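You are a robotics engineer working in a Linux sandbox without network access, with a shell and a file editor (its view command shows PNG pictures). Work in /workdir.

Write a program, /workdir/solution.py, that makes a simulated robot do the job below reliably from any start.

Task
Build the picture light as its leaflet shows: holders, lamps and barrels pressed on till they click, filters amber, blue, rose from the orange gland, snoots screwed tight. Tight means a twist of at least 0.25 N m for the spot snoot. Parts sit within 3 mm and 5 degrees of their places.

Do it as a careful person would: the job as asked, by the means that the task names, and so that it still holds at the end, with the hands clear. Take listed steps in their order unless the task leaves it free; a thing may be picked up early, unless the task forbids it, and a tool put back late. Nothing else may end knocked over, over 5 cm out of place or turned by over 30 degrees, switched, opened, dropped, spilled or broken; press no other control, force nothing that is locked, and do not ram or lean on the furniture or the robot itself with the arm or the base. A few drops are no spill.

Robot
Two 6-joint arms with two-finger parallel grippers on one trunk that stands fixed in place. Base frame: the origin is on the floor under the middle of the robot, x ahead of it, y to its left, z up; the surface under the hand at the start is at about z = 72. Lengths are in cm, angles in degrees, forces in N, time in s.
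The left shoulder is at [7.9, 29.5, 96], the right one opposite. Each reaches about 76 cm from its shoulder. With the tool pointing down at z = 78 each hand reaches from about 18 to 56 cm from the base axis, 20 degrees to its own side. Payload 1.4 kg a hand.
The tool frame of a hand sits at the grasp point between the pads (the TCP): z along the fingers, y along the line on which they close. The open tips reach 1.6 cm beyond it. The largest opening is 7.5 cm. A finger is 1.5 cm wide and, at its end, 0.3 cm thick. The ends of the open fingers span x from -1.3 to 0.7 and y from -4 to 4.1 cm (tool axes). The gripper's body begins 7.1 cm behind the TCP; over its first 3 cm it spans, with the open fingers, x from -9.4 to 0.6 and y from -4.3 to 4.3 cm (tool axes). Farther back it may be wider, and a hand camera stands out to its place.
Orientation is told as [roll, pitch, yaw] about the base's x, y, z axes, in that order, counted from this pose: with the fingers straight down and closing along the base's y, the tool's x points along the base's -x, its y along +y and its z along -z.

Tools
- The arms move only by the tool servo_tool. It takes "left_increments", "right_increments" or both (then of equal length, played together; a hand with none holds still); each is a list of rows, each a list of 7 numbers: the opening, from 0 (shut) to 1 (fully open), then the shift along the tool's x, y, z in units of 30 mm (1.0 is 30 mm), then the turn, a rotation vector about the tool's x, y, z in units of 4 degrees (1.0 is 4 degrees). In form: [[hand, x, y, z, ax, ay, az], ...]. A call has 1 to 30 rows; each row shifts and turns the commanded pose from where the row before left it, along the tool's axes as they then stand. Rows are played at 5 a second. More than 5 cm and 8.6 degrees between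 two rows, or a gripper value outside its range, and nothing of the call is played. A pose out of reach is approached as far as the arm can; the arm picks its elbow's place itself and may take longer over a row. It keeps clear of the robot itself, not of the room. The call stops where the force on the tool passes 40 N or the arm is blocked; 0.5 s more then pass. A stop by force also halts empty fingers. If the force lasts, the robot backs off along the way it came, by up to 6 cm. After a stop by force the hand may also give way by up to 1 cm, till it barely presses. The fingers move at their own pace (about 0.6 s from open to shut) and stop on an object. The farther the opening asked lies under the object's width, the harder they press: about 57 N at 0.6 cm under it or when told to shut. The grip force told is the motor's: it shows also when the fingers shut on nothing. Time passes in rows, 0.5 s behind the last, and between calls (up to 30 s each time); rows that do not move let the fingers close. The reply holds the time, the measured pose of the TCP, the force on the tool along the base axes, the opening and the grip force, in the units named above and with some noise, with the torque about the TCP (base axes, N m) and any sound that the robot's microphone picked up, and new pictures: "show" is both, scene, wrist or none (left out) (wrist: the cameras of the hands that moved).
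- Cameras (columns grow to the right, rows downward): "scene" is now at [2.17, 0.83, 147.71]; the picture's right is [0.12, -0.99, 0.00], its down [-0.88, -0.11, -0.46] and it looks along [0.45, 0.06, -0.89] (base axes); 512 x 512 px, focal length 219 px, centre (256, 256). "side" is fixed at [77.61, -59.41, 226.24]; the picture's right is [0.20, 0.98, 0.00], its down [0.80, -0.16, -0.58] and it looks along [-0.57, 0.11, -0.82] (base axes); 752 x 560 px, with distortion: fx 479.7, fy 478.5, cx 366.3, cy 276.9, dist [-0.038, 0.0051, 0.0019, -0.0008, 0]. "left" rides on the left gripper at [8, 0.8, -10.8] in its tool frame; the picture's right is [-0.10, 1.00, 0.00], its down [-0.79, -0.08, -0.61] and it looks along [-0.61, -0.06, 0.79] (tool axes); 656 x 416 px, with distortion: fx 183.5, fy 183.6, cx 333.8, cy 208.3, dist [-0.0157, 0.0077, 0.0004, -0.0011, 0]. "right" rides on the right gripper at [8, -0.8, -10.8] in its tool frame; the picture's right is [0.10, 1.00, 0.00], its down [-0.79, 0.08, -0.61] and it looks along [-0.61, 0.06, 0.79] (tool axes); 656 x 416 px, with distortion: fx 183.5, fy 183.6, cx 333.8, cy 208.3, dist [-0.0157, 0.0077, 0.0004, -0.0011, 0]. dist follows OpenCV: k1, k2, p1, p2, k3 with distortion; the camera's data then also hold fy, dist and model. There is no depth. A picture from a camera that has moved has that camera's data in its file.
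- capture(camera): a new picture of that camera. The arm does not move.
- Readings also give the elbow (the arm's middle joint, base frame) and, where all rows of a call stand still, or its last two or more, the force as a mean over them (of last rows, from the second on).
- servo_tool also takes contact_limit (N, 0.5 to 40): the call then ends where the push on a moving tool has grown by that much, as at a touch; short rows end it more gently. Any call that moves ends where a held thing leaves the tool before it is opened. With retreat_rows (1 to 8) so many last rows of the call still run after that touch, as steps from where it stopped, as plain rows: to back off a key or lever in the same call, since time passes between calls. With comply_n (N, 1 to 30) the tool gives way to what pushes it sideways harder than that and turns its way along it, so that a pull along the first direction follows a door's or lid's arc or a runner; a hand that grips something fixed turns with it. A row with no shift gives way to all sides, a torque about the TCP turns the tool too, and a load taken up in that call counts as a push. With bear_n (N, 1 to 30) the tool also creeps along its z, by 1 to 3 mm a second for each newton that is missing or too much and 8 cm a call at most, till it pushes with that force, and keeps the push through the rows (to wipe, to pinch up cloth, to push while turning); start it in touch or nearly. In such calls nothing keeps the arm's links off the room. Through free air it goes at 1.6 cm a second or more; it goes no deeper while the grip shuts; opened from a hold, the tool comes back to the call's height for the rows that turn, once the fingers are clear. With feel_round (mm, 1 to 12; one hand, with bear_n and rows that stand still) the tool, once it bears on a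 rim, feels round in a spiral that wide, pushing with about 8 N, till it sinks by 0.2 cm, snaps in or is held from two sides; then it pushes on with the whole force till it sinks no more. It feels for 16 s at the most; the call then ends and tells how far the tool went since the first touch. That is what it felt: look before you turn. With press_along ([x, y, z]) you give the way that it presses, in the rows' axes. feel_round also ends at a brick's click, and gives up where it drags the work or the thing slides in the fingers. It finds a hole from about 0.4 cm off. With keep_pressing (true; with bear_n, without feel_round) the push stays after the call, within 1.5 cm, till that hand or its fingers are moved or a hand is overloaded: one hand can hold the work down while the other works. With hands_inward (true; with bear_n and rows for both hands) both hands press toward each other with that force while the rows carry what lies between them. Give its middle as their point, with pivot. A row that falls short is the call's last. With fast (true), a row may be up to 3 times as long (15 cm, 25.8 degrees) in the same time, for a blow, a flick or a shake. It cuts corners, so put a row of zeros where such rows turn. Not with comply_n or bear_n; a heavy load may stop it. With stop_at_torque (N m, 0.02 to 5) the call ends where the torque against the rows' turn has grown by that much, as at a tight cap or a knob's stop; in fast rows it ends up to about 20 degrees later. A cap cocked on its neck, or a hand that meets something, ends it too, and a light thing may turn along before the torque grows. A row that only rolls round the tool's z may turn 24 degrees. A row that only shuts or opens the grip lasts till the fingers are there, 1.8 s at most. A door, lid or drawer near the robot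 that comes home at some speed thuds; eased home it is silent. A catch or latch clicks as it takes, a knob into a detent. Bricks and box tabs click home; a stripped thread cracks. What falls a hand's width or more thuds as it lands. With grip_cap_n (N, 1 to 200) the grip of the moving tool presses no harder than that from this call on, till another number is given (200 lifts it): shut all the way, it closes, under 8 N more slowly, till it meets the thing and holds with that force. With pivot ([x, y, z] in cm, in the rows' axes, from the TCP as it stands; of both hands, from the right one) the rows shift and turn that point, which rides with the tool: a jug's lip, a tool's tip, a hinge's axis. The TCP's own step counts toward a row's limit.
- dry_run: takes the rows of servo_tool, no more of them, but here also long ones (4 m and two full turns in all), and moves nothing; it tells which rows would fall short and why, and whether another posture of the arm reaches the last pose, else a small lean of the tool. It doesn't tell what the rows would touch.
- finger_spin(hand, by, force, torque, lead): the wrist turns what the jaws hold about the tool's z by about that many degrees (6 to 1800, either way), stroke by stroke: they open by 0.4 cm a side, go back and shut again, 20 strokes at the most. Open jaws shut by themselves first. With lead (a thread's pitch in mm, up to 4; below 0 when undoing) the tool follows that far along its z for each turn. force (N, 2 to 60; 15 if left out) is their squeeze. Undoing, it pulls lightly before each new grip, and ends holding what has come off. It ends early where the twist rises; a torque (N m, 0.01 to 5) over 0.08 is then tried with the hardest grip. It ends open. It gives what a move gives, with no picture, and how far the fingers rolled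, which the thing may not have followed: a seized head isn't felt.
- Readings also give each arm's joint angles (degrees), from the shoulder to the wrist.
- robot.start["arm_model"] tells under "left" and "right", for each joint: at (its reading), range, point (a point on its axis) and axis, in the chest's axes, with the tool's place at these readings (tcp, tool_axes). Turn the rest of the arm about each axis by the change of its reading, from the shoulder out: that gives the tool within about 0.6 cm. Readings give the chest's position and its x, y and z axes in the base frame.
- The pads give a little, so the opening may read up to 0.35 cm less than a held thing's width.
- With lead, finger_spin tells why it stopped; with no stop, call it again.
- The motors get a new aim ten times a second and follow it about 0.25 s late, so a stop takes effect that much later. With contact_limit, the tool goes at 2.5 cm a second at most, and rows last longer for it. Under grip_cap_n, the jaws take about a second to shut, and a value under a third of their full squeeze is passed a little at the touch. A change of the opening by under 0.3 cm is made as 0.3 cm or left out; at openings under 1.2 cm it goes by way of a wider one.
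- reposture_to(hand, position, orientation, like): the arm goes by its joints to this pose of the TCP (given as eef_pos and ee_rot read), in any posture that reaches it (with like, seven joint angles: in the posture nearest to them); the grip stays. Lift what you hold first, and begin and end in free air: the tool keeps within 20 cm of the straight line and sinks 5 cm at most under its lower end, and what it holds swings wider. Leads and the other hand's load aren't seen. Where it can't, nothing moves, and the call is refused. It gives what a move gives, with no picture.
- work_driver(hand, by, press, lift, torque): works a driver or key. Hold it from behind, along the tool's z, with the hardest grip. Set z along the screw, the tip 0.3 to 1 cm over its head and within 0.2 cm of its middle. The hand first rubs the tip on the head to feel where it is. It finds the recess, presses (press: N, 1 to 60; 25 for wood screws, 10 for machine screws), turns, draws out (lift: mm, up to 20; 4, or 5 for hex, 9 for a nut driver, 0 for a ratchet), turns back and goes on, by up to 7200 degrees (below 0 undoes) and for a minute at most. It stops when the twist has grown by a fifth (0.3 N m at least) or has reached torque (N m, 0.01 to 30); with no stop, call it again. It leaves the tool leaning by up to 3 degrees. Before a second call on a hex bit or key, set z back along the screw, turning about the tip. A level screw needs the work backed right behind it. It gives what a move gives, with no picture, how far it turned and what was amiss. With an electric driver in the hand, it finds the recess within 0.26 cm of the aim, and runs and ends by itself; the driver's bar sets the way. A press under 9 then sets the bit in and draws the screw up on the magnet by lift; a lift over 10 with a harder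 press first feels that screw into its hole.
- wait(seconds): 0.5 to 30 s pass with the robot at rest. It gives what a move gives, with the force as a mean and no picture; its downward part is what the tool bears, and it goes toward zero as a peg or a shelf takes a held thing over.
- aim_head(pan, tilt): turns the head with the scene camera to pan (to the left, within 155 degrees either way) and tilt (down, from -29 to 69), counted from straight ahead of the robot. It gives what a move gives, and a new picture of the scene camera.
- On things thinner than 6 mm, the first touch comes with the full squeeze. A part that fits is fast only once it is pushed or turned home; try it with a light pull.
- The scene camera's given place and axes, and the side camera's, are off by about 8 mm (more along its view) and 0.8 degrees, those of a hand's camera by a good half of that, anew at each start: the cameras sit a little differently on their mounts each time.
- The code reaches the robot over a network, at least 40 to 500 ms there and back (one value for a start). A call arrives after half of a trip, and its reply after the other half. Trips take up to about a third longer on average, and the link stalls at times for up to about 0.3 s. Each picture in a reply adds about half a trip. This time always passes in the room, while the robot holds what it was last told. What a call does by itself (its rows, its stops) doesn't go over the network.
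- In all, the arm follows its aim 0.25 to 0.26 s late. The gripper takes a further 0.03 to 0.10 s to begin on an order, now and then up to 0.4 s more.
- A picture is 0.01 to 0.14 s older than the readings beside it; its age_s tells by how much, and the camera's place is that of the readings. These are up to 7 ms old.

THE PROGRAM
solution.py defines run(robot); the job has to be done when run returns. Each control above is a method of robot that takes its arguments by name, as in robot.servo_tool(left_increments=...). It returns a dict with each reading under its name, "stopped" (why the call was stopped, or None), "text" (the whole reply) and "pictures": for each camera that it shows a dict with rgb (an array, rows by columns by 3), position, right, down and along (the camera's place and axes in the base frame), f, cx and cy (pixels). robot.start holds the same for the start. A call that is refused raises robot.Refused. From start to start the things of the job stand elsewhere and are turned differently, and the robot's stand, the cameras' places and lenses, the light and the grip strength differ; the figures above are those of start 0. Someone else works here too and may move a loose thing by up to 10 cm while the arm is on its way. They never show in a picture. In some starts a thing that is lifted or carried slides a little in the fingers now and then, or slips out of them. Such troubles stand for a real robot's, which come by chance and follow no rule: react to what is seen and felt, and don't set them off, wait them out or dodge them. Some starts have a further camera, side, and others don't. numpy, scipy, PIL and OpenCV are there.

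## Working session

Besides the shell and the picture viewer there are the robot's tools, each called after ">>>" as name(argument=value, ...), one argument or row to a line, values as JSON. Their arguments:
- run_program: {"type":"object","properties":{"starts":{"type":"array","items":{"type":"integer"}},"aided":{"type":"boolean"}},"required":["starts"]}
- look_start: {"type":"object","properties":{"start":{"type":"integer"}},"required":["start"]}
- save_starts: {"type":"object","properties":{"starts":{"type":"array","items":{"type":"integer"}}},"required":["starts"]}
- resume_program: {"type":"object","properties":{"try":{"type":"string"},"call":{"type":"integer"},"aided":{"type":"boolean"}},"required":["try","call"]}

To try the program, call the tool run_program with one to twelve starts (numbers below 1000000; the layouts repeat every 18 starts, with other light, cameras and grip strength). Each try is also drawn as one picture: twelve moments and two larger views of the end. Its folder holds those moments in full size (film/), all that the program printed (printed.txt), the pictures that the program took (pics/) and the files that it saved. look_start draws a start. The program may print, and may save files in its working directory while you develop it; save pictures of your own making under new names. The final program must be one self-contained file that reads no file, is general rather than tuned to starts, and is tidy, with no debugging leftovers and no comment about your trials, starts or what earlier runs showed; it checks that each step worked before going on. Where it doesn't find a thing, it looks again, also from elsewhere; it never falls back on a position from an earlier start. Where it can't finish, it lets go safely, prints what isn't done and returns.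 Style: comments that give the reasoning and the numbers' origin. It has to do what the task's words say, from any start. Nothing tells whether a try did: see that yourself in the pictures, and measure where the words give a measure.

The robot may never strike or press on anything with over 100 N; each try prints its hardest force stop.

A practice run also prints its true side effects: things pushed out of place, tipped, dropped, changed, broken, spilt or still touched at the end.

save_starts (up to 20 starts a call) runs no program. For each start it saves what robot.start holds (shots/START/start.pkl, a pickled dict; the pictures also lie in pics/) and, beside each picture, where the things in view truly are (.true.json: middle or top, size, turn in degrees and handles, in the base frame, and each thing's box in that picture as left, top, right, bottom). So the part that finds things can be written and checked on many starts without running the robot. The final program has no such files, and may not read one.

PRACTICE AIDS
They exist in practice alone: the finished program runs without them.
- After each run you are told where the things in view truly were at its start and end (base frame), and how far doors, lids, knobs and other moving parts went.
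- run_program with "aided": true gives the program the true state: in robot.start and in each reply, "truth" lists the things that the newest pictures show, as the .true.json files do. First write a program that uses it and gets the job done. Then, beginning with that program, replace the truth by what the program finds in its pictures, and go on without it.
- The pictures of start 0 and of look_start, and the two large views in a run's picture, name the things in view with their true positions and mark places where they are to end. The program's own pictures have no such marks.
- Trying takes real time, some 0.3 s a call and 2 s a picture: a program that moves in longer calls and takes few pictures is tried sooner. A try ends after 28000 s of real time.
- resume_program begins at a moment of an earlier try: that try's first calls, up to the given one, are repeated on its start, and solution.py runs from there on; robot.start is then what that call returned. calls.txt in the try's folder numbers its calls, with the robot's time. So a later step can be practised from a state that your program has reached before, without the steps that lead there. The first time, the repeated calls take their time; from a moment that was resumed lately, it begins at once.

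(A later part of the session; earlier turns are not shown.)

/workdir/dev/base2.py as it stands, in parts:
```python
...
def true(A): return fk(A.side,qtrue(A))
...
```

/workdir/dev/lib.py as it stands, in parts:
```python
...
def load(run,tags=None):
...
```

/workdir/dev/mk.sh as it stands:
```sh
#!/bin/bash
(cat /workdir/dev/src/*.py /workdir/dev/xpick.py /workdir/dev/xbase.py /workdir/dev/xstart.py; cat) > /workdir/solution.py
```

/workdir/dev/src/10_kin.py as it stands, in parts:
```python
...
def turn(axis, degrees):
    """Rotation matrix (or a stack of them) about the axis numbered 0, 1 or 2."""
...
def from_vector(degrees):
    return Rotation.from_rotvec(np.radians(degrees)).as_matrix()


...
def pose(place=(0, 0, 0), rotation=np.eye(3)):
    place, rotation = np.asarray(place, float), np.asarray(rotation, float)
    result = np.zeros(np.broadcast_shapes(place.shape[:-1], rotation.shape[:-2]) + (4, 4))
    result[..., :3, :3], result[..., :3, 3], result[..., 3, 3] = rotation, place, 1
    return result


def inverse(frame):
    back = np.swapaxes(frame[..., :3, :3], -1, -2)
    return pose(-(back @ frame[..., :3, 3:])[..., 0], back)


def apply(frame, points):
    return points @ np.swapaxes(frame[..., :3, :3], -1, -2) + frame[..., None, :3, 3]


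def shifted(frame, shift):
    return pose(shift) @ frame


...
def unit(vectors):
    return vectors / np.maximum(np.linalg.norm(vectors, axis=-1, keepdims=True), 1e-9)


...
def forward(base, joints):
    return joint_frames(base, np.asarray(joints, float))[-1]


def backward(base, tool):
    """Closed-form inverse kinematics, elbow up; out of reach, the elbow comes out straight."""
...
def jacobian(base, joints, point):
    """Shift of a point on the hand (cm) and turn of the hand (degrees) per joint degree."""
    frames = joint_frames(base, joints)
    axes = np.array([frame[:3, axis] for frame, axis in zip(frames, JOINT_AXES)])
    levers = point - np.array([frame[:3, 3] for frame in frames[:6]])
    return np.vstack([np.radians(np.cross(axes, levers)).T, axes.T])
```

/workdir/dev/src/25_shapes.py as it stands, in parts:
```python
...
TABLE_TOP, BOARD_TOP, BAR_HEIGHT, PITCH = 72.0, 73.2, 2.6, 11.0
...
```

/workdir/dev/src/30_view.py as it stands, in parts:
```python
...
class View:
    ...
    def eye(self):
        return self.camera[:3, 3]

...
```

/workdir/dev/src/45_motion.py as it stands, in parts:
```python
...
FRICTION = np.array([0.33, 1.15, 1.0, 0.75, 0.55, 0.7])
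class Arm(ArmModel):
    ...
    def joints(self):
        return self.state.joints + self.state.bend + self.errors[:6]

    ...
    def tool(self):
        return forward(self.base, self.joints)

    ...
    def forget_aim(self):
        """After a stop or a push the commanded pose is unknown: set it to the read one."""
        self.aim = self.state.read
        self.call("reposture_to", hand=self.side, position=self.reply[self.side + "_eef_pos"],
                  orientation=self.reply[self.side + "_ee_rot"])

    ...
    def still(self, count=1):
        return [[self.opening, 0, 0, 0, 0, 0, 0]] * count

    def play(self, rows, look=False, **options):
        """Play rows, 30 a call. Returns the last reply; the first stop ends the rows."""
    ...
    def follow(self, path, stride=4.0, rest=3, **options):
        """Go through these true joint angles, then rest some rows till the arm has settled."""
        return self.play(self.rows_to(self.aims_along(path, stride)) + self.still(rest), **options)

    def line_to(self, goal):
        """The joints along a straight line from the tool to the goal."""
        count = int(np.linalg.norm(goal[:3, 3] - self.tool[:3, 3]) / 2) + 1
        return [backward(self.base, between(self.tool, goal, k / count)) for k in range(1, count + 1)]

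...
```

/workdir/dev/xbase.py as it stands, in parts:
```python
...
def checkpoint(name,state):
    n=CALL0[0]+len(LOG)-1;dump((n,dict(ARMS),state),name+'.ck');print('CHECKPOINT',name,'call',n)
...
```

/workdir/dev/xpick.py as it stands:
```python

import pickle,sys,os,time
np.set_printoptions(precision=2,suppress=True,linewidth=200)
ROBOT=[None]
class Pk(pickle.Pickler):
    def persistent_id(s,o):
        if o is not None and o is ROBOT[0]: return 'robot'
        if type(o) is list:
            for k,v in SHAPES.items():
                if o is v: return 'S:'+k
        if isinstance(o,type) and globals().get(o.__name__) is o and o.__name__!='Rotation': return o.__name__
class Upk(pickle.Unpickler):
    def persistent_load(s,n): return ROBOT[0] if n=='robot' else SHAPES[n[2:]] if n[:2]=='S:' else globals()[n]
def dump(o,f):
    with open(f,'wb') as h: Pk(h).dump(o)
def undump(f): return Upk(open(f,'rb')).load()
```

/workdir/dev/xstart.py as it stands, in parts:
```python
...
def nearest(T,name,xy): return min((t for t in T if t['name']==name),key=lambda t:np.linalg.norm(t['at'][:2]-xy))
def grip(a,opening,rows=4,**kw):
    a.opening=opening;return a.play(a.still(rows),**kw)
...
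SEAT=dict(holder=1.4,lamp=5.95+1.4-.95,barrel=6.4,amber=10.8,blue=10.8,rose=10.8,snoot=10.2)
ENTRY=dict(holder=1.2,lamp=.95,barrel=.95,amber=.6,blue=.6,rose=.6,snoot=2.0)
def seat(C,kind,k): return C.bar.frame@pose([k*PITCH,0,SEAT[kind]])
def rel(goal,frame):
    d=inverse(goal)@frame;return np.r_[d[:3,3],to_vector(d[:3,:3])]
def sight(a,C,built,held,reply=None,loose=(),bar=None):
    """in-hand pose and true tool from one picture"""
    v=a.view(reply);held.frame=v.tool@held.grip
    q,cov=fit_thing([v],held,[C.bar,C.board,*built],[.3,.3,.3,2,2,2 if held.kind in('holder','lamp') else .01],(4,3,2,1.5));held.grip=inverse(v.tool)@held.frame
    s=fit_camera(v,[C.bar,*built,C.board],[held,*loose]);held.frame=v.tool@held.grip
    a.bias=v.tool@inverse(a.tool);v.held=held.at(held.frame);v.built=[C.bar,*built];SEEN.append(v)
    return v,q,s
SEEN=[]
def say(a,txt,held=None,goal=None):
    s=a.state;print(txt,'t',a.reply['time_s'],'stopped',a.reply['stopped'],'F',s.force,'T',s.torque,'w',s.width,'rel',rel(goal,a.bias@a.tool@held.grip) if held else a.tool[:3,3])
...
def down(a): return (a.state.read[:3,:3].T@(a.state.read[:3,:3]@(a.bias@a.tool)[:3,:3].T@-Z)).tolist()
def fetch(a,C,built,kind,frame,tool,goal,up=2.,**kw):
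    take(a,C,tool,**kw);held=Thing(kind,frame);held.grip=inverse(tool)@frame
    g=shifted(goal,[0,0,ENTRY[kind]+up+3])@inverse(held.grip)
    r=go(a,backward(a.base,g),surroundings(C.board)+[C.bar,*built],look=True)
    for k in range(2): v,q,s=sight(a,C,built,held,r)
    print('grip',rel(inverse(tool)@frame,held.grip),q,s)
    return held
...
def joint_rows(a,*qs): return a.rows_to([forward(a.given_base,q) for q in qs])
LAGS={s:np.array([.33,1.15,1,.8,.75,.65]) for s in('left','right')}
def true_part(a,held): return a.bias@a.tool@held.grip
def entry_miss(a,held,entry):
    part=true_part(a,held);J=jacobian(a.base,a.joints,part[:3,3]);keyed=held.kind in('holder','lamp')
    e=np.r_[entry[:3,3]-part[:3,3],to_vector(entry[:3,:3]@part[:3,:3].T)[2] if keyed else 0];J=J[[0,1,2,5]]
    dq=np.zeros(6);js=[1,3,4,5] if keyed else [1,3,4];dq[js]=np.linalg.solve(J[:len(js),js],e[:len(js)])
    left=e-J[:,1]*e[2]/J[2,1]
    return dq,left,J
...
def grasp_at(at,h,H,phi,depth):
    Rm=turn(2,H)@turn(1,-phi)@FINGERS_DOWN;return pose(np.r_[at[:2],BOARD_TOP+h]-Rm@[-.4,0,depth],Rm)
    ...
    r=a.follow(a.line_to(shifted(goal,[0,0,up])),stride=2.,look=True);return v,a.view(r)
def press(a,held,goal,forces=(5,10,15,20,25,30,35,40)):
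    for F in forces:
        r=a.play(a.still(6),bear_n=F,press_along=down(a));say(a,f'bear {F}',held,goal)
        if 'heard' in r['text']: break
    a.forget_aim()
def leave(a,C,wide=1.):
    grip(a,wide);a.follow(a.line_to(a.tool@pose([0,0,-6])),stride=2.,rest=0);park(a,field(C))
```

View /workdir/dev/m.png

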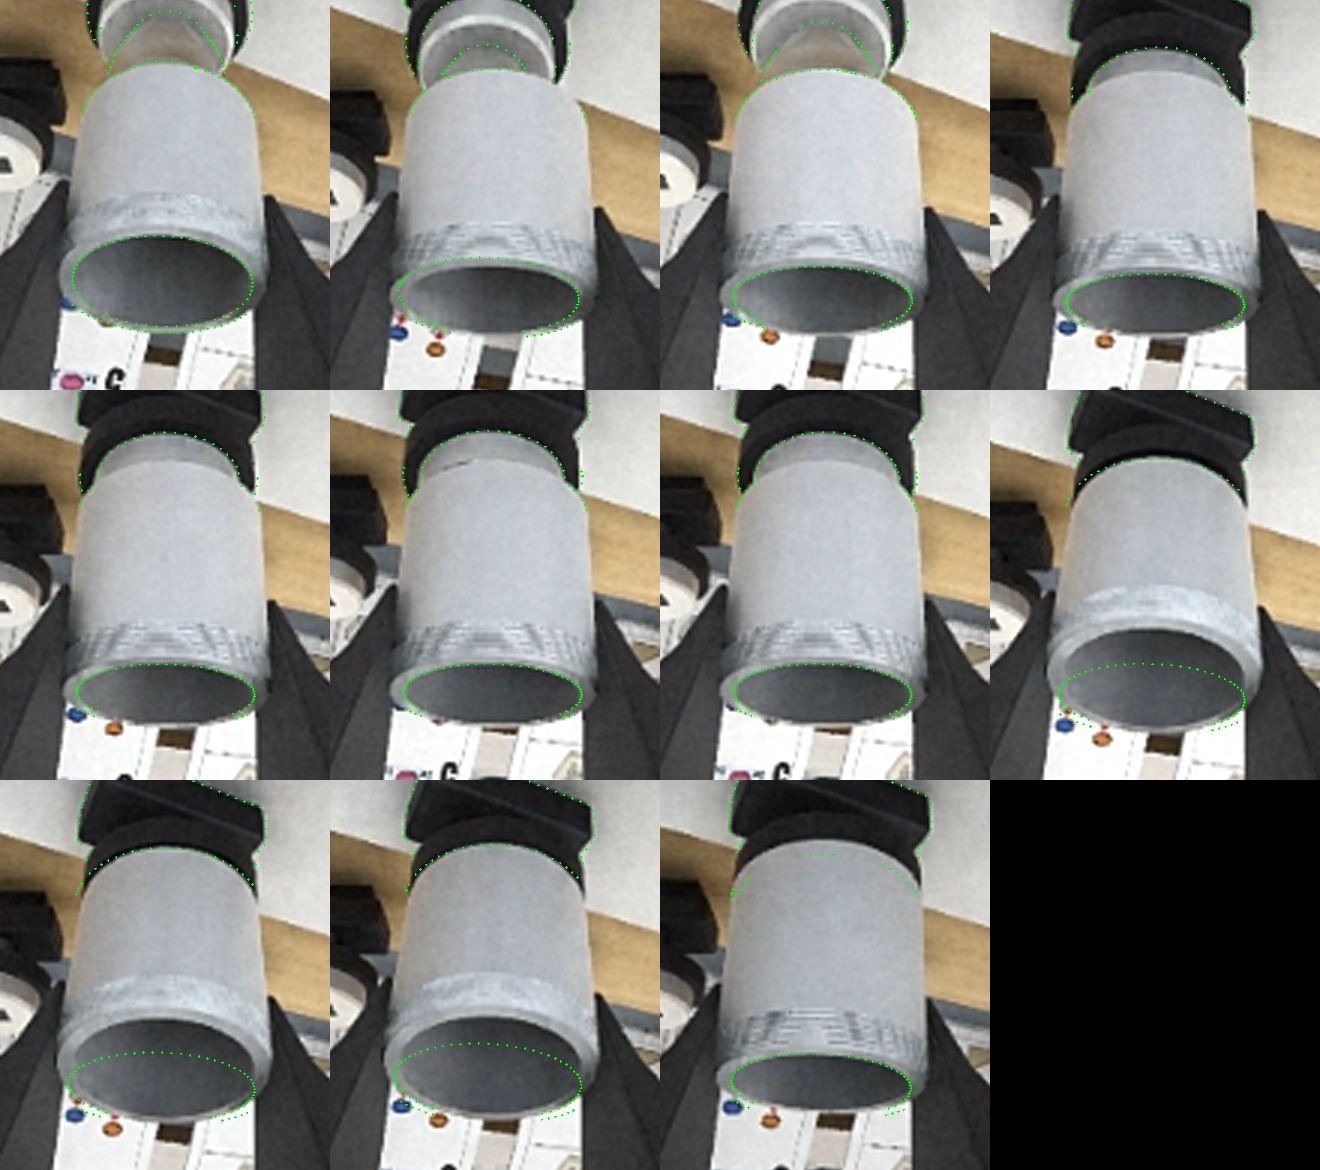

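```bash
cd /workdir; ls runs/021_start0 runs/021_start0/film; cat runs/021_start0/printed.txt | head; python3 - <<'E'
import pickle
for run,i in(('021',0),('020',-1)):
    r=pickle.load(open(f'/workdir/runs/{run}_start0/log.pkl','rb'))[i]['rep']
    print(r['time_s'],r['right_eef_pos'],r['right_width'],[(t['name'],t['centre'],t.get('tilt')) for t in r.get('truth',[]) if 'lamp' in t['name']])
log=pickle.load(open(f'/workdir/runs/021_start0/log.pkl','rb'))
for e in log:
    r=e['rep']
    if r.get('truth'): print(r.get('time_s'),[(t['name'],t['centre'],t.get('tilt')) for t in r.get('truth',[]) if 'spot' in t['name'] and abs(t['centre'][1]+8)<4])
E
```

```text
runs/021_start0:
calls.txt
film
film.png
log.pkl
out.txt
pics
pressed.ck
printed.txt
seen.pk
solution.py

runs/021_start0/film:
00_267s.png
01_281s.png
02_296s.png
03_330s.png
04_347s.png
05_367s.png
06_387s.png
07_408s.png
08_430s.png
09_479s.png
10_513s.png
11_522s.png
489.5 [34.53, -6.32, 84.51] 4.9 [('lamp holder', [35.2, -6.0, 77.6], 0), ('spot lamp', [24.9, -9.6, 74.5], 69), ('lamp holder', [45.6, -9.6, 76.2], 0), ('spot lamp', [25.7, 22.6, 75.0], 0), ('lamp holder', [40.8, -38.0, 73.9], 68), ('spot lamp', [21.7, 16.5, 75.0], 0)]
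488.8 [34.63, -6.24, 84.57] 4.81 [('lamp holder', [35.2, -6.0, 77.7], 2), ('spot lamp', [35.3, -6.0, 81.5], 2), ('lamp holder', [45.6, -9.6, 76.2], 0), ('spot lamp', [25.7, 22.6, 75.0], 0), ('lamp holder', [40.8, -38.0, 73.9], 68), ('spot lamp', [21.7, 16.5, 75.0], 0)]
489.5 [('spot lamp', [24.9, -9.6, 74.5], 69), ('spot barrel', [34.7, -6.3, 82.8], 11)]
490.3 [('spot lamp', [24.9, -9.6, 74.5], 69), ('spot barrel', [34.7, -6.3, 82.8], 11)]
None [('spot lamp', [24.9, -9.6, 74.5], 69), ('spot barrel', [34.7, -6.3, 82.8], 11)]
492.5 [('spot lamp', [24.9, -9.6, 74.5], 69), ('spot barrel', [34.7, -6.3, 82.8], 11)]
494.3 [('spot lamp', [24.9, -9.6, 74.5], 69), ('spot barrel', [34.8, -6.3, 82.7], 11)]
496.2 [('spot lamp', [24.9, -9.6, 74.5], 69), ('spot barrel', [34.8, -6.3, 82.7], 12)]
None [('spot lamp', [24.9, -9.6, 74.5], 69), ('spot barrel', [34.8, -6.3, 82.7], 12)]
513.3 [('spot lamp', [24.9, -9.6, 74.5], 69), ('spot barrel', [34.8, -6.2, 82.6], 12)]
None [('spot lamp', [24.9, -9.6, 74.5], 69), ('spot barrel', [34.8, -6.2, 82.6], 12)]
515.4 [('spot lamp', [24.9, -9.6, 74.5], 69), ('spot barrel', [34.8, -6.2, 82.6], 12)]
517.2 [('spot lamp', [24.9, -9.6, 74.5], 69), ('spot barrel', [34.8, -6.2, 82.6], 12)]
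519.1 [('spot lamp', [24.9, -9.6, 74.5], 69), ('spot barrel', [34.9, -6.2, 82.5], 10)]
520.9 [('spot lamp', [24.9, -9.6, 74.5], 69), ('spot barrel', [35.2, -6.0, 82.2], 2)]
521.8 [('spot lamp', [24.9, -9.6, 74.5], 69), ('spot barrel', [35.3, -6.0, 82.1], 0)]
None [('spot lamp', [24.9, -9.6, 74.5], 69), ('spot barrel', [35.3, -6.0, 82.1], 0)]
```

```bash
cd /workdir
cat >> dev/xstart.py <<'E'
SEAT.update(holder=1.5,lamp=6.55,barrel=6.5,amber=10.85,blue=10.85,rose=10.85,snoot=10.3)
def ttruth(a,kind):
    T=[t for t in a.reply.get('truth',[]) if t['name'].split()[0 if 'filter' in t['name'] else 1]==kind]
    if not T: return None
    t=min(T,key=lambda t:np.linalg.norm(np.array(t['centre'])-a.tool[:3,3]));return t['centre'],t['tilt']
def wrist(a,held,entry,tol,tries,back=1.6,lift=0.):
    lag=LAGS[a.side]
    for k in range(tries):
        dq,left,J=entry_miss(a,held,entry)
        if not lift and np.hypot(*left[:2])<tol and abs(left[3])<.8: break
        flat=J[:2]-np.outer(J[:2,1],J[2]/J[2,1]);m=(np.abs(dq)*np.linalg.norm(flat,axis=0)>tol*.6)*np.array([0,0,0,1,1,1.])
        m[5]=abs(left[3])>.7
        way=m*np.where(J[2]>0,-1,1)
        t=a.state.joints+dq*m;st=t-way*back;end=t+way*lag
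        if lift:
            up=a.state.joints.copy();up[1]+=dq[1]+lift/J[2,1]-FRICTION[1];a.play(joint_rows(a,up)+a.still(1));lift=0;continue
        a.play(joint_rows(a,st)+a.still(1)+joint_rows(a,end)+a.still(2));lag+=.3*m*(np.clip(way*a.state.lag,.4,1.1)-lag)
    return k
def peck(a,held,entry,deep=.5):
    dq,left,J=entry_miss(a,held,entry);q0=a.state.joints.copy();q=q0.copy();q[1]+=dq[1]-deep/J[2,1]+FRICTION[1]
    a.play(joint_rows(a,*[q0+s*(q-q0) for s in(0,.5,.7,.85,1)])+a.still(2));return left,a.state.joints-q0
def above(a,C,built,held,goal,tilt=np.eye(3)):
    kind=held.kind;entry=goal@pose([0,0,ENTRY[kind]]);entry=pose(entry[:3,3],tilt@entry[:3,:3])
    if kind=='barrel':
        top=shifted(entry,[0,0,3.6]);a.follow([backward(a.base,inverse(a.bias)@shifted(top,[0,0,z])@inverse(held.grip)) for z in (2,0)],stride=1.,rest=2);sight(a,C,built,held)
        wrist(a,held,pose(np.r_[top[:2,3],true_part(a,held)[2,3]],top[:3,:3]),.15,4)
    q=backward(a.base,inverse(a.bias)@entry@inverse(held.grip));J=jacobian(a.base,q,entry[:3,3]);q[1]+=.7/J[2,1]
    up=backward(a.base,shifted(forward(a.base,q),[0,0,1.5]));a.follow([up,q],stride=1.,rest=2)
    wrist(a,held,entry,.1,4);v,q,s=sight(a,C,built,held);print('sight',round(q,2),s,rel(entry,held.frame));return entry
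def peckmap(a,C,built,held,goal,n,tilt=0.,rad=.22,seed=0):
    rng=np.random.default_rng(seed);out=unit((goal[:3,3]-a.base[:3,3])*[1,1,0]);side=np.cross(Z,out)
    entry=above(a,C,built,held,goal,from_vector(tilt*side));D=[]
    for k in range(n):
        off=rng.uniform(-1,1,2)*[rad,rad*.7] if k<n-1 else np.zeros(2)
        e=shifted(entry,off[0]*out+off[1]*side);tr=wrist(a,held,e,.07,4,lift=.9*(k>0))
        if k%8==7: v,q,s=sight(a,C,built,held);print('sight',round(q,2),s,rel(entry,held.frame))
        left,moved=peck(a,held,entry);p=true_part(a,held)[:3,3]-entry[:3,3]
        print(held.kind,tilt,'land',-10*np.array([left[:3]@out,left[:3]@side]).round(2),'end',10*np.array([p@out,p@side,p[2]]).round(2),'Fz',a.state.force[2],ttruth(a,held.kind),tr)
        D.append((left,moved,p))
    return entry
def until_in(a,C,built,held,goal,entry):
    rng=np.random.default_rng(1)
    for k in range(25):
        if (true_part(a,held)[2,3]-entry[2,3])<-.3: return True
        wrist(a,held,shifted(entry,np.r_[rng.normal(0,.02+.01*k,2),0]),.06,5,lift=.9);peck(a,held,entry)
E
dev/mk.sh <<'E'
RESUME='017_start0/in'
def main(robot,L,R,S):
    C,T,held=S;held.frame=seat(C,'holder',1);built=[held];leave(R,C)
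    for a,kind,xy,h,H,phi,depth,yaw_to in [(L,'lamp',(47,30),3.2,-28,28,.4,0),(R,'barrel',(36,-20),3.5,20,20,.4,None)]:
        t=nearest(T,kind,xy);frame=pose([*t['at'][:2],BOARD_TOP],turn(2,t['yaw']+180 if kind=='lamp' else -89));goal=seat(C,kind,1)
        held=fetch(a,C,built,kind,frame,grasp_at(t['at'],h,H,phi,depth),goal,up=4)
        entry=peckmap(a,C,built,held,goal,24)
        if kind=='barrel':
            a.follow(a.line_to(shifted(a.tool,[0,0,4])),stride=1.);entry=peckmap(a,C,built,held,goal,24,5.,.3)
        if not until_in(a,C,built,held,goal,entry): break
        press(a,held,goal,(5,10,15,20,25,30,35,40));sight(a,C,built,held);print('seen',rel(goal,held.frame))
        held.frame=goal;built.append(held);leave(a,C);checkpoint(kind,(C,T,built))
    dump(SEEN,'seen.pk')
E
```

```text
(no output)
```

>>> resume_program(
  try="017_start0",
  call=148,
  aided=true,
)

```text
start 0: the program ran to its end; ended at 808 s after 337 calls; force stops 0; side effects: light barrel1 is still touched; picture: runs/022_start0/film.png
truly, at the start (base frame, cm): ceiling bar middle [34.9, 5.8, 74.5], turned -89.0 degrees; amber filter middle [19.8, 2.1, 73.9], turned -14.0 degrees; blue filter middle [21.2, -6.7, 73.9], turned 89.0 degrees; rose filter middle [45.9, 1.7, 73.9], turned -91.0 degrees; lamp holder middle [22.2, -23.4, 76.2], turned -104.0 degrees; spot lamp middle [47.1, 29.6, 75.0], turned 62.0 degrees; spot barrel middle [18.5, -14.5, 75.7], turned 82.0 degrees; spot snoot middle [19.5, 43.2, 75.0], turned 11.0 degrees; lamp holder middle [45.6, -9.6, 76.2], turned -64.0 degrees; spot lamp middle [25.7, 22.6, 75.0], turned 7.0 degrees; spot barrel middle [35.8, -20.1, 75.7], turned 172.0 degrees; spot snoot middle [46.1, 18.2, 75.0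], turned 43.0 degrees; lamp holder middle [40.8, -38.0, 73.9], turned 178.0 degrees; spot lamp middle [21.7, 16.5, 75.0], turned 169.0 degrees; spot barrel middle [46.1, -23.7, 75.7], turned -113.0 degrees; spot snoot middle [36.0, 36.7, 75.0], turned 105.0 degrees
truly, at the end (base frame, cm): ceiling bar middle [34.9, 5.8, 74.5], turned -89.0 degrees; amber filter middle [19.8, 2.1, 73.9], turned -14.0 degrees; blue filter middle [21.2, -6.7, 73.9], turned 89.0 degrees; rose filter middle [45.9, 1.7, 73.9], turned -91.0 degrees; lamp holder middle [35.2, -6.0, 77.6], turned -88.0 degrees; spot lamp middle [35.2, -6.0, 81.4], turned 91.0 degrees; spot barrel middle [18.5, -14.4, 75.7], turned 82.0 degrees; spot snoot middle [19.5, 43.2, 75.0], turned 11.0 degrees; lamp holder middle [45.6, -9.6, 76.2], turned -64.0 degrees; spot lamp middle [25.7, 22.6, 75.0], turned 7.0 degrees; spot barrel middle [35.3, -5.9, 82.3], turned 179.0 degrees; spot snoot middle [46.1, 18.2, 75.0], turned 43.0 degrees; lamp holder middle [40.8, -38.0, 73.9], turned 178.0 degrees; spot lamp middle [21.7, 16.5, 75.0], turned 169.0 degrees; spot barrel middle [46.1, -23.7, 75.7], turned -113.0 degrees; spot snoot middle [36.0, 36.7, 75.0], turned 105.0 degrees
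```

```bash
cd /workdir; cat runs/022*/out.txt | cut -c1-150 | tr -s ' '| head -120
```

```text
take err [ 0.04 0.08 0.08 -0.02 0.24 -0.47] width 3.38 57.4
grip [-0.03 -0.14 0.03 2.27 -0.54 0.24] 0.7653061224489796 [0.99 1. 0.91]
sight 0.8 [1. 0.98 0.77] [ 0.13 -0.09 0.62 1.11 -1.11 -0.32]
lamp 0.0 land [ 0.9 -0.8] end [-1.7 -1.4 -2.6] Fz 2.14 ([35.3, -6.0, 81.9], 3) 1
lamp 0.0 land [-2. -1.9] end [-2.4 -2.2 -5.1] Fz 0.88 ([35.2, -6.0, 81.7], 3) 2
lamp 0.0 land [1. 1.4] end [-0.8 2.5 -1.1] Fz 2.5 ([35.7, -5.8, 82.1], 2) 3
lamp 0.0 land [0.8 0.4] end [-0.4 1.3 -1.2] Fz 3.17 ([35.6, -6.0, 82.1], 2) 2
lamp 0.0 land [0.4 1.5] end [ 0.6 1.6 -1.1] Fz 2.27 ([35.7, -6.0, 82.1], 2) 1
lamp 0.0 land [ 1.2 -1.2] end [ 1.8 -2.2 -1.4] Fz 2.63 ([35.4, -6.3, 82.0], 3) 2
lamp 0.0 land [ 0.6 -0.9] end [ 1.6 -2.7 -1.4] Fz 2.97 ([35.5, -6.3, 82.0], 4) 3
sight 0.8 [0.99 0.99 0.8 ] [ 0.18 -0.02 0.18 1.88 -1.62 0.22]
lamp 0.0 land [ 0.7 -1.2] end [-1.6 -1.4 -4.6] Fz 1.73 ([35.3, -6.0, 81.7], 3) 3
lamp 0.0 land [ 2.7 -1.1] end [ 2.5 -1.4 -0.7] Fz 2.8 ([35.6, -6.3, 82.1], 3) 3
lamp 0.0 land [-0.8 -0.8] end [-2.1 -1. -4.1] Fz 1.21 ([35.3, -6.0, 81.7], 3) 3
lamp 0.0 land [-1.7 -1. ] end [-2.3 -2.4 -4.2] Fz 1.07 ([35.3, -6.0, 81.7], 4) 3
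lamp 0.0 land [ 2. -1.1] end [ 1.4 0.2 -0.8] Fz 3.22 ([35.6, -6.1, 82.1], 3) 3
lamp 0.0 land [ 0.9 -0.2] end [-0.6 -0.9 -1.6] Fz 2.42 ([35.4, -6.1, 82.0], 3) 2
lamp 0.0 land [2.8 1.6] end [4.3 1.4 2. ] Fz 3.65 ([35.9, -6.3, 82.4], 3) 2
lamp 0.0 land [ 0.2 -0.5] end [-1.5 -1. -4.3] Fz 1.97 ([35.4, -6.0, 81.7], 4) 3
sight 0.84 [0.99 0.98 0.77] [ 0.26 0.13 0.57 2.23 -2.28 0.16]
lamp 0.0 land [ 1. -0.5] end [-0.3 -0.6 -1.6] Fz 2.55 ([35.5, -6.1, 82.0], 3) 3
lamp 0.0 land [-1.1 1.1] end [-3.1 1.6 -0.9] Fz 3.44 ([35.4, -5.8, 82.1], 3) 3
lamp 0.0 land [-2.5 -1.1] end [-2.1 -1. -3.5] Fz 1.03 ([35.3, -6.0, 81.8], 4) 3
lamp 0.0 land [-0.1 1. ] end [-1.4 2.7 -1. ] Fz 3.74 ([35.6, -5.8, 82.1], 3) 2
lamp 0.0 land [3.1 0.5] end [ 2.9 1.3 -1. ] Fz 2.82 ([35.7, -6.2, 82.1], 3) 3
lamp 0.0 land [ 0.4 -0.7] end [-1.2 -1.2 -4.7] Fz 0.94 ([35.4, -6.0, 81.7], 4) 3
lamp 0.0 land [ 0.1 -1. ] end [-1.5 -0.7 -4.7] Fz 0.63 ([35.3, -6.0, 81.7], 4) 1
lamp 0.0 land [0.1 1. ] end [ 0. 1.8 -1.1] Fz 2.62 ([35.6, -6.0, 82.1], 3) 2
sight 0.84 [0.98 0.98 0.78] [ 0.17 -0.04 0.07 1.95 -2.01 0.36]
lamp 0.0 land [ 0.9 -1.3] end [-1.2 -1.7 -4.8] Fz 1.8 ([35.4, -6.0, 81.6], 4) 3
bear 5 t 443.5 stopped None F [-1.61 1.05 3.71] T [0.12 0.01 0.03] w 3.38 rel [ 0.08 -0.15 0.4 1.6 -1.44 0.13]
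bear 10 t 445.3 stopped None F [-1.81 0.55 9.24] T [ 0.07 -0.08 0.01] w 3.38 rel [ 0.08 -0.09 0.33 2.05 -1.25 -0.14]
bear 15 t 447.2 stopped None F [-2.28 -0.22 13.99] T [0.14 0.02 0.09] w 3.38 rel [ 0.1 -0.05 0.28 2.62 -1.05 -0.3 ]
 | 258 servo_tool heard: snap
bear 20 t 449.0 stopped None F [-3.6 0.42 17.4 ] T [0.41 0.08 0.19] w 3.38 rel [ 0.06 -0.13 0.12 2.92 -0.75 -0.76]
seen [ 0.02 -0.11 0.33 2.99 -0.96 -0.58]
CHECKPOINT lamp call 263
take err [ 0.19 0.09 0.08 0.03 0.55 -0.27] width 4.9 57.4
grip [ 0.03 0.18 -0.05 1.47 0.57 -0. ] 0.8881578947368421 [0.98 0.82 0.58 0.84]
sight 0.85 [0.98 0.65 0. 0.83] [0.05 0.03 0.14 1.16 0.49 0.17]
barrel 0.0 land [ 0.3 -0.4] end [-0.4 -1. -2.8] Fz 2.72 ([35.2, -6.1, 82.9], 3) 1
barrel 0.0 land [-2. -1.6] end [-1.8 -1. -3.1] Fz 2.34 ([35.1, -6.2, 82.9], 4) 2
barrel 0.0 land [0.9 1.2] end [0.8 1.5 1.3] Fz 4.38 ([35.1, -5.9, 83.3], 4) 3
barrel 0.0 land [0.6 0.9] end [0.5 1.6 0.9] Fz 4.47 ([35.1, -5.9, 83.3], 4) 1
barrel 0.0 land [0.4 1.4] end [0.2 1.6 0.7] Fz 4.27 ([35.1, -5.9, 83.3], 4) 1
barrel 0.0 land [ 0.5 -1.4] end [ 0.2 -0.6 0.6] Fz 4.69 ([35.2, -6.1, 83.3], 4) 3
barrel 0.0 land [ 0.1 -1.1] end [ 0.1 -1.2 0.5] Fz 4.94 ([35.2, -6.1, 83.2], 4) 3
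sight 0.87 [0.99 0.76 0. 0.85] [-0.2 0.38 0.57 3.5 1.36 0.22]
barrel 0.0 land [ 2. -0.9] end [-0.2 -0.5 -3.3] Fz 2.01 ([35.0, -6.1, 82.9], 3) 3
barrel 0.0 land [ 1. -0.2] end [-0. -0.4 -2.9] Fz 1.81 ([35.0, -6.1, 82.9], 3) 1
barrel 0.0 land [-0.4 0. ] end [-0.9 0.3 -3.1] Fz 2.51 ([34.9, -6.1, 82.9], 4) 3
barrel 0.0 land [-2.4 -0.9] end [-3.3 -0.2 -1.5] Fz 3.58 ([34.8, -6.3, 83.1], 3) 3
barrel 0.0 land [0.5 0.8] end [-1.2 -0.1 -3.1] Fz 2.89 ([34.9, -6.1, 82.9], 4) 2
barrel 0.0 land [ 0.7 -0.5] end [-1.3 -0.4 -3.5] Fz 2.52 ([34.9, -6.1, 82.9], 4) 3
barrel 0.0 land [0.8 1.9] end [0.6 1.8 0.2] Fz 4.68 ([34.9, -5.9, 83.2], 4) 3
barrel 0.0 land [0.7 1.1] end [-1.1 1.1 -3.6] Fz 2.73 ([34.9, -6.1, 82.9], 4) 1
sight 0.91 [0.99 0.74 0. 0.86] [-0.2 0.35 0.51 4.22 1.62 0.26]
barrel 0.0 land [ 2. -0.7] end [ 1.8 -0.5 -0. ] Fz 4.35 ([35.1, -6.1, 83.2], 4) 2
barrel 0.0 land [-1.7 -0.1] end [-2.3 0.3 -1.7] Fz 4.21 ([34.8, -6.3, 83.1], 4) 3
barrel 0.0 land [-0.3 -1.1] end [-1.5 -0.9 -1.1] Fz 5.0 ([34.9, -6.3, 83.1], 4) 3
barrel 0.0 land [-0.6 1.3] end [-0.8 0.8 -3.4] Fz 3.13 ([34.9, -6.1, 82.9], 5) 3
barrel 0.0 land [1.2 0.4] end [-0.6 0.7 -3.6] Fz 3.1 ([34.9, -6.1, 82.9], 5) 3
barrel 0.0 land [ 0.7 -1. ] end [-0.4 0.3 -3.6] Fz 2.39 ([34.9, -6.1, 82.9], 5) 2
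barrel 0.0 land [ 0.6 -0.6] end [-0.4 -0.1 -3.8] Fz 2.76 ([34.9, -6.2, 82.8], 5) 2
barrel 0.0 land [0.2 1.6] end [-1.2 0.9 -3.2] Fz 2.48 ([34.8, -6.1, 82.9], 5) 3
sight 0.9 [0.98 0.81 0. 0.83] [-0.24 0.39 0.84 6.1 2.2 0.26]
barrel 0.0 land [ 1.4 -0.6] end [-0. -0.2 -3.1] Fz 2.77 ([34.9, -6.1, 82.9], 5) 2
sight 0.78 [0.99 0.79 0. 0.77] [-0.06 0.12 0.36 0.7 0.37 -0.24]
barrel 5.0 land [ 0.6 -1.1] end [ 0.5 0.5 -3.2] Fz 2.7 ([35.2, -5.9, 82.9], 4) 1
barrel 5.0 land [-3.2 -2.2] end [-2.2 -1.5 0.9] Fz 4.23 ([35.2, -6.2, 83.3], 4) 3
barrel 5.0 land [1.9 1.4] end [ 1. 0.7 -2.8] Fz 2.4 ([35.3, -5.9, 82.9], 4) 2
barrel 5.0 land [1. 1.8] end [ 1. 0.5 -3. ] Fz 2.66 ([35.3, -5.9, 82.9], 4) 3
barrel 5.0 land [1.3 1.4] end [ 1.2 0.2 -2.9] Fz 2.51 ([35.3, -5.9, 82.9], 4) 3
barrel 5.0 land [ 1.2 -1.1] end [ 0.9 -0.3 -3. ] Fz 2.35 ([35.3, -5.9, 82.9], 4) 3
barrel 5.0 land [ 1.9 -1.4] end [ 0.7 -0.4 -3. ] Fz 2.72 ([35.3, -5.9, 82.9], 4) 3
sight 0.9 [0.99 1. 0. 0.78] [-0.18 0.3 0.67 1.75 0.65 -0.21]
barrel 5.0 land [ 1.6 -0.5] end [ 0.6 0.3 -2. ] Fz 2.07 ([35.3, -5.9, 82.9], 4) 1
barrel 5.0 land [1.5 0.1] end [ 0.7 0.7 -2.1] Fz 2.74 ([35.3, -5.9, 82.9], 4) 1
barrel 5.0 land [-2.6 -0.5] end [-1.6 0. 1. ] Fz 4.7 ([35.2, -6.1, 83.3], 4) 3
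barrel 5.0 land [-2.7 -1.2] end [-2.2 -1.3 1. ] Fz 4.46 ([35.3, -6.2, 83.3], 4) 2
barrel 5.0 land [1.5 0.4] end [ 0.6 0.3 -2.3] Fz 2.2 ([35.3, -5.9, 82.9], 4) 2
barrel 5.0 land [0.7 0.1] end [ 0. 0.7 -2.6] Fz 2.55 ([35.3, -5.9, 82.9], 4) 2
barrel 5.0 land [1.2 1.8] end [ 0.3 1.2 -2.9] Fz 2.3 ([35.3, -5.9, 82.9], 4) 3
barrel 5.0 land [1.3 1.1] end [ 0.2 1.8 -2.5] Fz 2.21 ([35.3, -5.9, 82.9], 4) 1
sight 0.83 [0.99 0.92 0. 0.78] [-0.08 0.22 0.37 1.23 0.17 -0.18]
barrel 5.0 land [ 1.2 -0.8] end [ 0.3 -0.1 -2.9] Fz 2.59 ([35.3, -5.9, 82.9], 4) 2
barrel 5.0 land [-3.3 1.5] end [-2.4 1.7 0.5] Fz 4.34 ([35.0, -6.0, 83.2], 4) 3
barrel 5.0 land [-0.2 -1. ] end [ 0.4 0.2 -2.9] Fz 1.81 ([35.3, -5.9, 82.9], 4) 2
barrel 5.0 land [-1.2 1.4] end [ 0.2 0.4 -3.2] Fz 1.91 ([35.3, -5.9, 82.9], 4) 3
barrel 5.0 land [ 1.4 -0.5] end [-0.1 0.4 -2.9] Fz 2.23 ([35.3, -5.9, 82.9], 4) 3
barrel 5.0 land [ 1.6 -0.4] end [ 0.2 0.2 -2.9] Fz 2.35 ([35.3, -5.9, 82.9], 4) 3
barrel 5.0 land [ 0.4 -1.2] end [ 0.4 0.1 -3.3] Fz 2.66 ([35.3, -5.9, 82.8], 4) 3
barrel 5.0 land [-0.6 1.8] end [ 0.3 0.4 -2.9] Fz 2.4 ([35.3, -5.9, 82.9], 4) 3
sight 0.89 [0.98 1. 0. 0.8 ] [-0.15 0.26 0.74 2.56 0.09 -0.08]
barrel 5.0 land [ 0.9 -0.5] end [ 0.4 0.1 -2.9] Fz 1.97 ([35.2, -5.9, 82.9], 4) 3
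bear 5 t 798.5 stopped None F [-1.55 -2.27 3.68] T [-0.03 0.03 -0.04] w 4.85 rel [-0.03 -0.02 0.52 -2.43 -4.09 0.19]
bear 10 t 800.4 stopped None F [-0.57 -1.01 7.87] T [-0.01 0.08 0. ] w 4.85 rel [-0.04 0.02 0.4 -2.38 -4.18 0.17]
bear 15 t 802.2 stopped None F [-0.33 -0.11 13.06] T [-0.07 0.1 -0.04] w 4.85 rel [-0.04 0.07 0.31 -2.27 -4.14 0.16]
bear 20 t 804.0 stopped None F [-0.94 -0.51 17.74] T [-0.05 0.08 -0.08] w 4.85 rel [-0.01 0.06 0.18 -2.19 -4.11 0.16]
bear 25 t 805.9 stopped None F [-1.54 -1.12 21.34] T [-0.03 0.12 -0.06] w 4.85 rel [ 0.04 0.13 -0.18 -2.02 -4.06 0.03]
bear 30 t 807.7 stopped None F [-2.22 -1.58 27.04] T [ 0.14 0.05 -0.11] w 4.85 rel [ 0.04 0.11 -0.25 -2.03 -4.06 0.03]
Traceback (most recent call last):
 File "solution.py", line 928, in run
 try: main(robot,L,R,state)
 ~~~~^^^^^^^^^^^^^^^^^
 File "solution.py", line 1121, in main
 press(a,held,goal,(5,10,15,20,25,30,35,40));sight(a,C,built,held);print('seen',rel(goal,held.frame))
 ~~~~~^^^^^^^^^^^^^^^^^^^^^^^^^^^^^^^^^^^^^^
 File "solution.py", line 1061, in press
 r=a.play(a.still(6),bear_n=F,press_along=down(a));say(a,f'bear {F}',held,goal)
 File "solution.py", line 657, in play
 reply = self.call("servo_tool", show=shown, **batch, **options)
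 File "solution.py", line 604, in call
 reply = getattr(self.robot, control)(**arguments)
 File "solution.py", line 914, in f
 rep=getattr(s.r,n)(**kw)
```

```bash
cd /workdir
cat dev/lay2.py; python3 - <<'E'
import json,glob,numpy as np
for n in range(18):
    T={}
    for f in glob.glob(f'/workdir/shots/{n}/**/*.true.json',recursive=True):
        d=json.load(open(f));d=d if isinstance(d,list) else d.get('things',d)
        for t in d: T[(t['name'],tuple(t['centre']))]=t
    for r in glob.glob(f'/workdir/runs/01[01]_start{n+18}/log.pkl'):
        import pickle
        for e in pickle.load(open(r,'rb')):
            for t in e['rep'].get('truth',[]): 
                if not any(k[0]==t['name'] and np.linalg.norm(np.subtract(k[1],t['centre']))<1 for k in T): T[(t['name'],tuple(t['centre']))]=t
    T=list(T.values());b=[t for t in T if 'bar' in t['name'].split()][0]
    print(n,len(T),'bar',b['centre'][:2],b['yaw'],'|',' '.join(f"{t['name'].split()[0 if 'filter' in t['name'] else 1][:3]}({t['centre'][0]:.0f},{t['centre'][1]:.0f},{t['centre'][2]:.1f})t{t['tilt']}" for t in T if t['tilt']>3))
E
```

```text
import json,glob,pickle
import sys
for s in map(int,sys.argv[1:]):
    th={}
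    for f in glob.glob(f'shots/{s}/pics/*.true.json'):
        for t in json.load(open(f))['things']:
            th[(t['name'],tuple(t['centre']))]=t
    d=pickle.load(open(f'shots/{s}/start.pkl','rb'))
    print('start',s,len(th),list(d['pictures']),d['left_eef_pos'],d['right_eef_pos'],d['chest position'],d.get('head pan, tilt'), d['pictures']['scene']['position'],d['pictures']['scene']['f'],d['pictures']['left']['f'])
    by={}
    for k,t in sorted(th.items()):
        by.setdefault(t['name'],[]).append(t)
    for n,l in by.items():
        print('   %-13s'%n,l[0]['size'],' | '.join('%.1f,%.1f z%.1f y%d%s'%(t['centre'][0],t['centre'][1],t['foot_top_z'][0],t['yaw'],(' TILT%d'%t['tilt'] if t['tilt'] else '')) for t in l))
0 16 bar [34.9, 5.8] -89.0 | hol(41,-38,73.9)t68
1 16 bar [46.3, 7.6] 95.0 | lam(31,46,73.3)t68
2 16 bar [49.2, -1.8] -92.0 | hol(37,-44,74.4)t84 hol(46,-46,73.9)t68
3 16 bar [50.0, 1.0] -91.0 | lam(51,22,74.5)t68 hol(42,-27,75.1)t68 sno(50,41,74.6)t19 hol(61,-45,74.6)t92
4 16 bar [45.2, 6.3] -89.0 | sno(28,46,74.6)t19 lam(41,27,74.5)t68
5 16 bar [43.7, 0.4] -93.0 | sno(41,41,74.7)t22 bar(29,-45,74.4)t90
6 16 bar [52.4, 0.2] -90.0 | sno(40,40,74.8)t24 hol(49,-44,73.9)t68 hol(66,-43,74.3)t83
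7 16 bar [51.0, 5.9] -90.0 | hol(44,-38,73.9)t68 hol(65,-39,73.9)t68
8 16 bar [36.0, 10.9] -90.0 | bar(43,-32,75.2)t21 sno(32,51,74.6)t19 lam(28,32,74.5)t68
9 16 bar [54.6, 1.8] -92.0 | hol(38,-48,75.0)t180Traceback (most recent call last):
  File "<stdin>", line 13, in <module>
  File "<stdin>", line 13, in <genexpr>
KeyError: 'tilt'
```

```bash
cd /workdir; cat > dev/alltruth.py <<'E'
import json,glob,numpy as np,pickle
A={}
for n in range(18):
    T={}
    for r in glob.glob(f'/workdir/runs/01[01]_start{n+18}/log.pkl'):
        for e in pickle.load(open(r,'rb')):
            for t in e['rep'].get('truth',[]): 
                if not any(k[0]==t['name'] and np.linalg.norm(np.subtract(k[1],t['centre']))<1 for k in T): T[(t['name'],tuple(t['centre']))]=t
    T=list(T.values());A[n]=T;b=[t for t in T if 'bar' in t['name'].split()][0]
    print(n,len(T),'bar',b['centre'][:2],b['yaw'],'|',' '.join(f"{t['name'].split()[0 if 'filter' in t['name'] else 1][:3]}({t['centre'][0]:.0f},{t['centre'][1]:.0f},{t['centre'][2]:.1f})t{t.get('tilt')}" for t in T if t.get('tilt',99)>3))
pickle.dump(A,open('/workdir/dev/alltruth.pkl','wb'))
print([t for t in A[9] if 'tilt' not in t][:1],A[3][4])
E
python3 dev/alltruth.py | tail -11
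```

```text
8 16 bar [36.0, 10.9] -90.0 | bar(43,-32,75.2)t21 sno(32,51,74.6)t19 lam(28,32,74.5)t68
9 16 bar [54.6, 1.8] -92.0 | hol(38,-48,75.0)t180
10 25 bar [39.5, 7.9] -90.0 | hol(41,-36,73.9)t68 lam(20,33,73.9)t97 bar(52,-34,75.2)t20 hol(47,-20,75.1)t68 sea(26,69,86.4)tNone
11 16 bar [43.9, -2.3] -88.0 | hol(37,-45,73.9)t68
12 16 bar [44.9, 1.0] -89.0 | hol(48,-50,75.0)t180 sno(41,41,74.7)t20
13 16 bar [38.5, -3.4] -93.0 | hol(44,-49,73.9)t68
14 16 bar [45.2, 0.9] -89.0 | hol(45,-44,73.9)t69 lam(55,44,73.3)t68 sno(42,41,74.8)t24
15 20 bar [35.6, -2.1] -91.0 | hol(37,-57,74.6)t92 sea(17,55,93.8)t90
16 16 bar [40.7, 6.0] -92.0 | sno(40,46,74.8)t24 hol(55,-38,73.9)t68
17 16 bar [46.0, 10.9] -90.0 | hol(30,-35,74.6)t92 hol(40,-34,74.6)t92 bar(55,-32,75.3)t24
[] {'name': 'lamp holder', 'centre': [39.0, -18.2, 76.2], 'size': [5.2, 5.0, 6.0], 'yaw': -12.0, 'tilt': 0, 'foot_top_z': [73.2, 79.1]}
```

```bash
cd /workdir; cat >> dev/xstart.py <<'E'
def mate(a,C,built,held,goal,tilt):
    rng=np.random.default_rng(1);out=unit((goal[:3,3]-a.base[:3,3])*[1,1,0]);side=np.cross(Z,out)
    entry=above(a,C,built,held,goal,from_vector(tilt*side));entry=shifted(entry,.05*out*(tilt!=0))
    for k in range(25):
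        wrist(a,held,shifted(entry,np.r_[rng.normal(0,.012*k,2),0]),.08,5,lift=.9*(k>0));left,_=peck(a,held,entry);p=true_part(a,held)[:3,3]-entry[:3,3]
        print(held.kind,'land',-10*np.array([left[:3]@out,left[:3]@side]).round(2),'end',10*np.array([p@out,p@side,p[2]]).round(2),'Fz',a.state.force[2],ttruth(a,held.kind))
        if p[2]<-.22: return True
def straighten(a,C,built,held,goal,F=5):
    v,q,s=sight(a,C,built,held);print('sight',round(q,2),s,rel(goal,held.frame));a.forget_aim()
    for k in range(3):
        part=true_part(a,held);rv=np.degrees(np.cross(part[:3,2],Z));T=a.bias@a.tool
        if np.linalg.norm(rv)<1: break
        rv=rv+unit(rv)*.6;n=4;row=[a.opening,0,0,0,*(T[:3,:3].T@rv/4/n)]
        a.play([row]*n+a.still(3),bear_n=F,press_along=down(a),pivot=apply(held.grip,np.array([[0,0,.3]]))[0].tolist());say(a,'straight',held,goal);print(ttruth(a,held.kind))
def stroke(a,axis,deg,**kw):
    T=a.bias@a.tool;n=int(abs(deg)/7)+1;row=[a.opening,0,0,0,*(T[:3,:3].T@Z*deg/4/n)]
    p=apply(inverse(T),np.array([[*axis[:2],T[2,3]]]))[0]
    return a.play([row]*n+a.still(2),pivot=p.tolist(),**kw)
E
sed -i 's/forces=(5,10,15,20,25,30,35,40)/forces=(10,15,20,25,30)/' dev/xstart.py
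dev/mk.sh <<'E'
RESUME='017_start0/in'
def main(robot,L,R,S):
    C,T,held=S;held.frame=seat(C,'holder',1);built=[held];leave(R,C)
    for a,kind,xy,h,H,phi,depth,tilt in [(L,'lamp',(47,30),3.2,-28,28,.4,-4),(R,'barrel',(36,-20),3.5,20,20,.4,5),(R,'rose',(46,2),1.1,40,15,1.1,-5),(L,'snoot',(46,18),1.6,-35,25,.4,4)]:
        t=nearest(T,kind,xy);frame=pose([*t['at'][:2],BOARD_TOP],turn(2,t['yaw']+180 if kind=='lamp' else -75 if kind=='snoot' else -89));goal=seat(C,kind,1)
        held=fetch(a,C,built,kind,frame,grasp_at(t['at'],h,H,phi,depth),goal,up=4)
        if not mate(a,C,built,held,goal,tilt): break
        straighten(a,C,built,held,goal)
        if kind=='snoot': checkpoint('on',(C,T,held,built));break
        press(a,held,goal,(4,8) if kind=='rose' else (10,15,20,25,30));sight(a,C,built,held);print('seen',rel(goal,held.frame),ttruth(a,kind))
        held.frame=goal;built.append(held);leave(a,C);checkpoint(kind,(C,T,built))
    if kind=='snoot':
        tr=lambda:[(t['centre'],t['yaw'],t['tilt']) for t in a.reply['truth'] if abs(t['centre'][0]-35)<2 and t['name'] in('spot snoot','ceiling bar') and t['centre'][1]<10]
        for k in range(14):
            stroke(a,goal[:3,3],-25 if k==0 else -50,bear_n=5,press_along=down(a),stop_at_torque=.4);say(a,'turn',held,goal);print(tr())
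            if a.reply['stopped']: break
            a.forget_aim();grip(a,1.);T0=a.bias@a.tool
            about=lambda d:pose(goal[:3,3])@pose(rotation=turn(2,d))@pose(-goal[:3,3])
            a.follow([backward(a.base,inverse(a.bias)@about(d)@shifted(T0,np.r_[goal[:2,3]-(T0@held.grip)[:2,3],0])) for d in range(10,51,10)],stride=3);grip(a,0);a.forget_aim()
    dump(SEEN,'seen.pk')
E
```

```text
(no output)
```

>>> resume_program(
  try="017_start0",
  call=148,
  aided=true,
)

```text
start 0: the program ran to its end; ended at 667 s after 212 calls; force stops 2, the hardest at 51 N; side effects: light barrel1 is still touched; picture: runs/023_start0/film.png
truly, at the start (base frame, cm): ceiling bar middle [34.9, 5.8, 74.5], turned -89.0 degrees; amber filter middle [19.8, 2.1, 73.9], turned -14.0 degrees; blue filter middle [21.2, -6.7, 73.9], turned 89.0 degrees; rose filter middle [45.9, 1.7, 73.9], turned -91.0 degrees; lamp holder middle [22.2, -23.4, 76.2], turned -104.0 degrees; spot lamp middle [47.1, 29.6, 75.0], turned 62.0 degrees; spot barrel middle [18.5, -14.5, 75.7], turned 82.0 degrees; spot snoot middle [19.5, 43.2, 75.0], turned 11.0 degrees; lamp holder middle [45.6, -9.6, 76.2], turned -64.0 degrees; spot lamp middle [25.7, 22.6, 75.0], turned 7.0 degrees; spot barrel middle [35.8, -20.1, 75.7], turned 172.0 degrees; spot snoot middle [46.1, 18.2, 75.0], turned 43.0 degrees; lamp holder middle [40.8, -38.0, 73.9], turned 178.0 degrees; spot lamp middle [21.7, 16.5, 75.0], turned 169.0 degrees; spot barrel middle [46.1, -23.7, 75.7], turned -113.0 degrees; spot snoot middle [36.0, 36.7, 75.0], turned 105.0 degrees
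truly, at the end (base frame, cm): ceiling bar middle [37.9, -24.1, 75.6], turned -120.0 degrees; blue filter middle [21.9, -8.3, 73.9], turned 100.0 degrees; rose filter middle [50.2, -1.3, 73.4], turned -6.0 degrees; lamp holder middle [21.8, -41.7, 96.4], turned -168.0 degrees; spot lamp middle [22.2, -41.6, 100.2], turned 11.0 degrees; spot barrel middle [18.6, -14.5, 75.7], turned 82.0 degrees; spot snoot middle [19.5, 43.2, 75.0], turned 11.0 degrees; lamp holder middle [52.1, -15.4, 75.6], turned 24.0 degrees; spot lamp middle [25.7, 22.6, 75.0], turned 7.0 degrees; spot barrel middle [22.1, -41.8, 101.1], turned 94.0 degrees; spot snoot middle [30.1, -17.2, 75.0], turned 8.0 degrees; lamp holder middle [40.8, -38.0, 73.9], turned 178.0 degrees; spot lamp middle [21.7, 16.5, 75.0], turned 169.0 degrees; spot barrel middle [46.1, -23.7, 75.7], turned -113.0 degrees; spot snoot middle [36.0, 36.7, 75.0], turned 105.0 degrees; lamp board middle [32.9, 4.9, 73.2], turned -89.0 degrees
```

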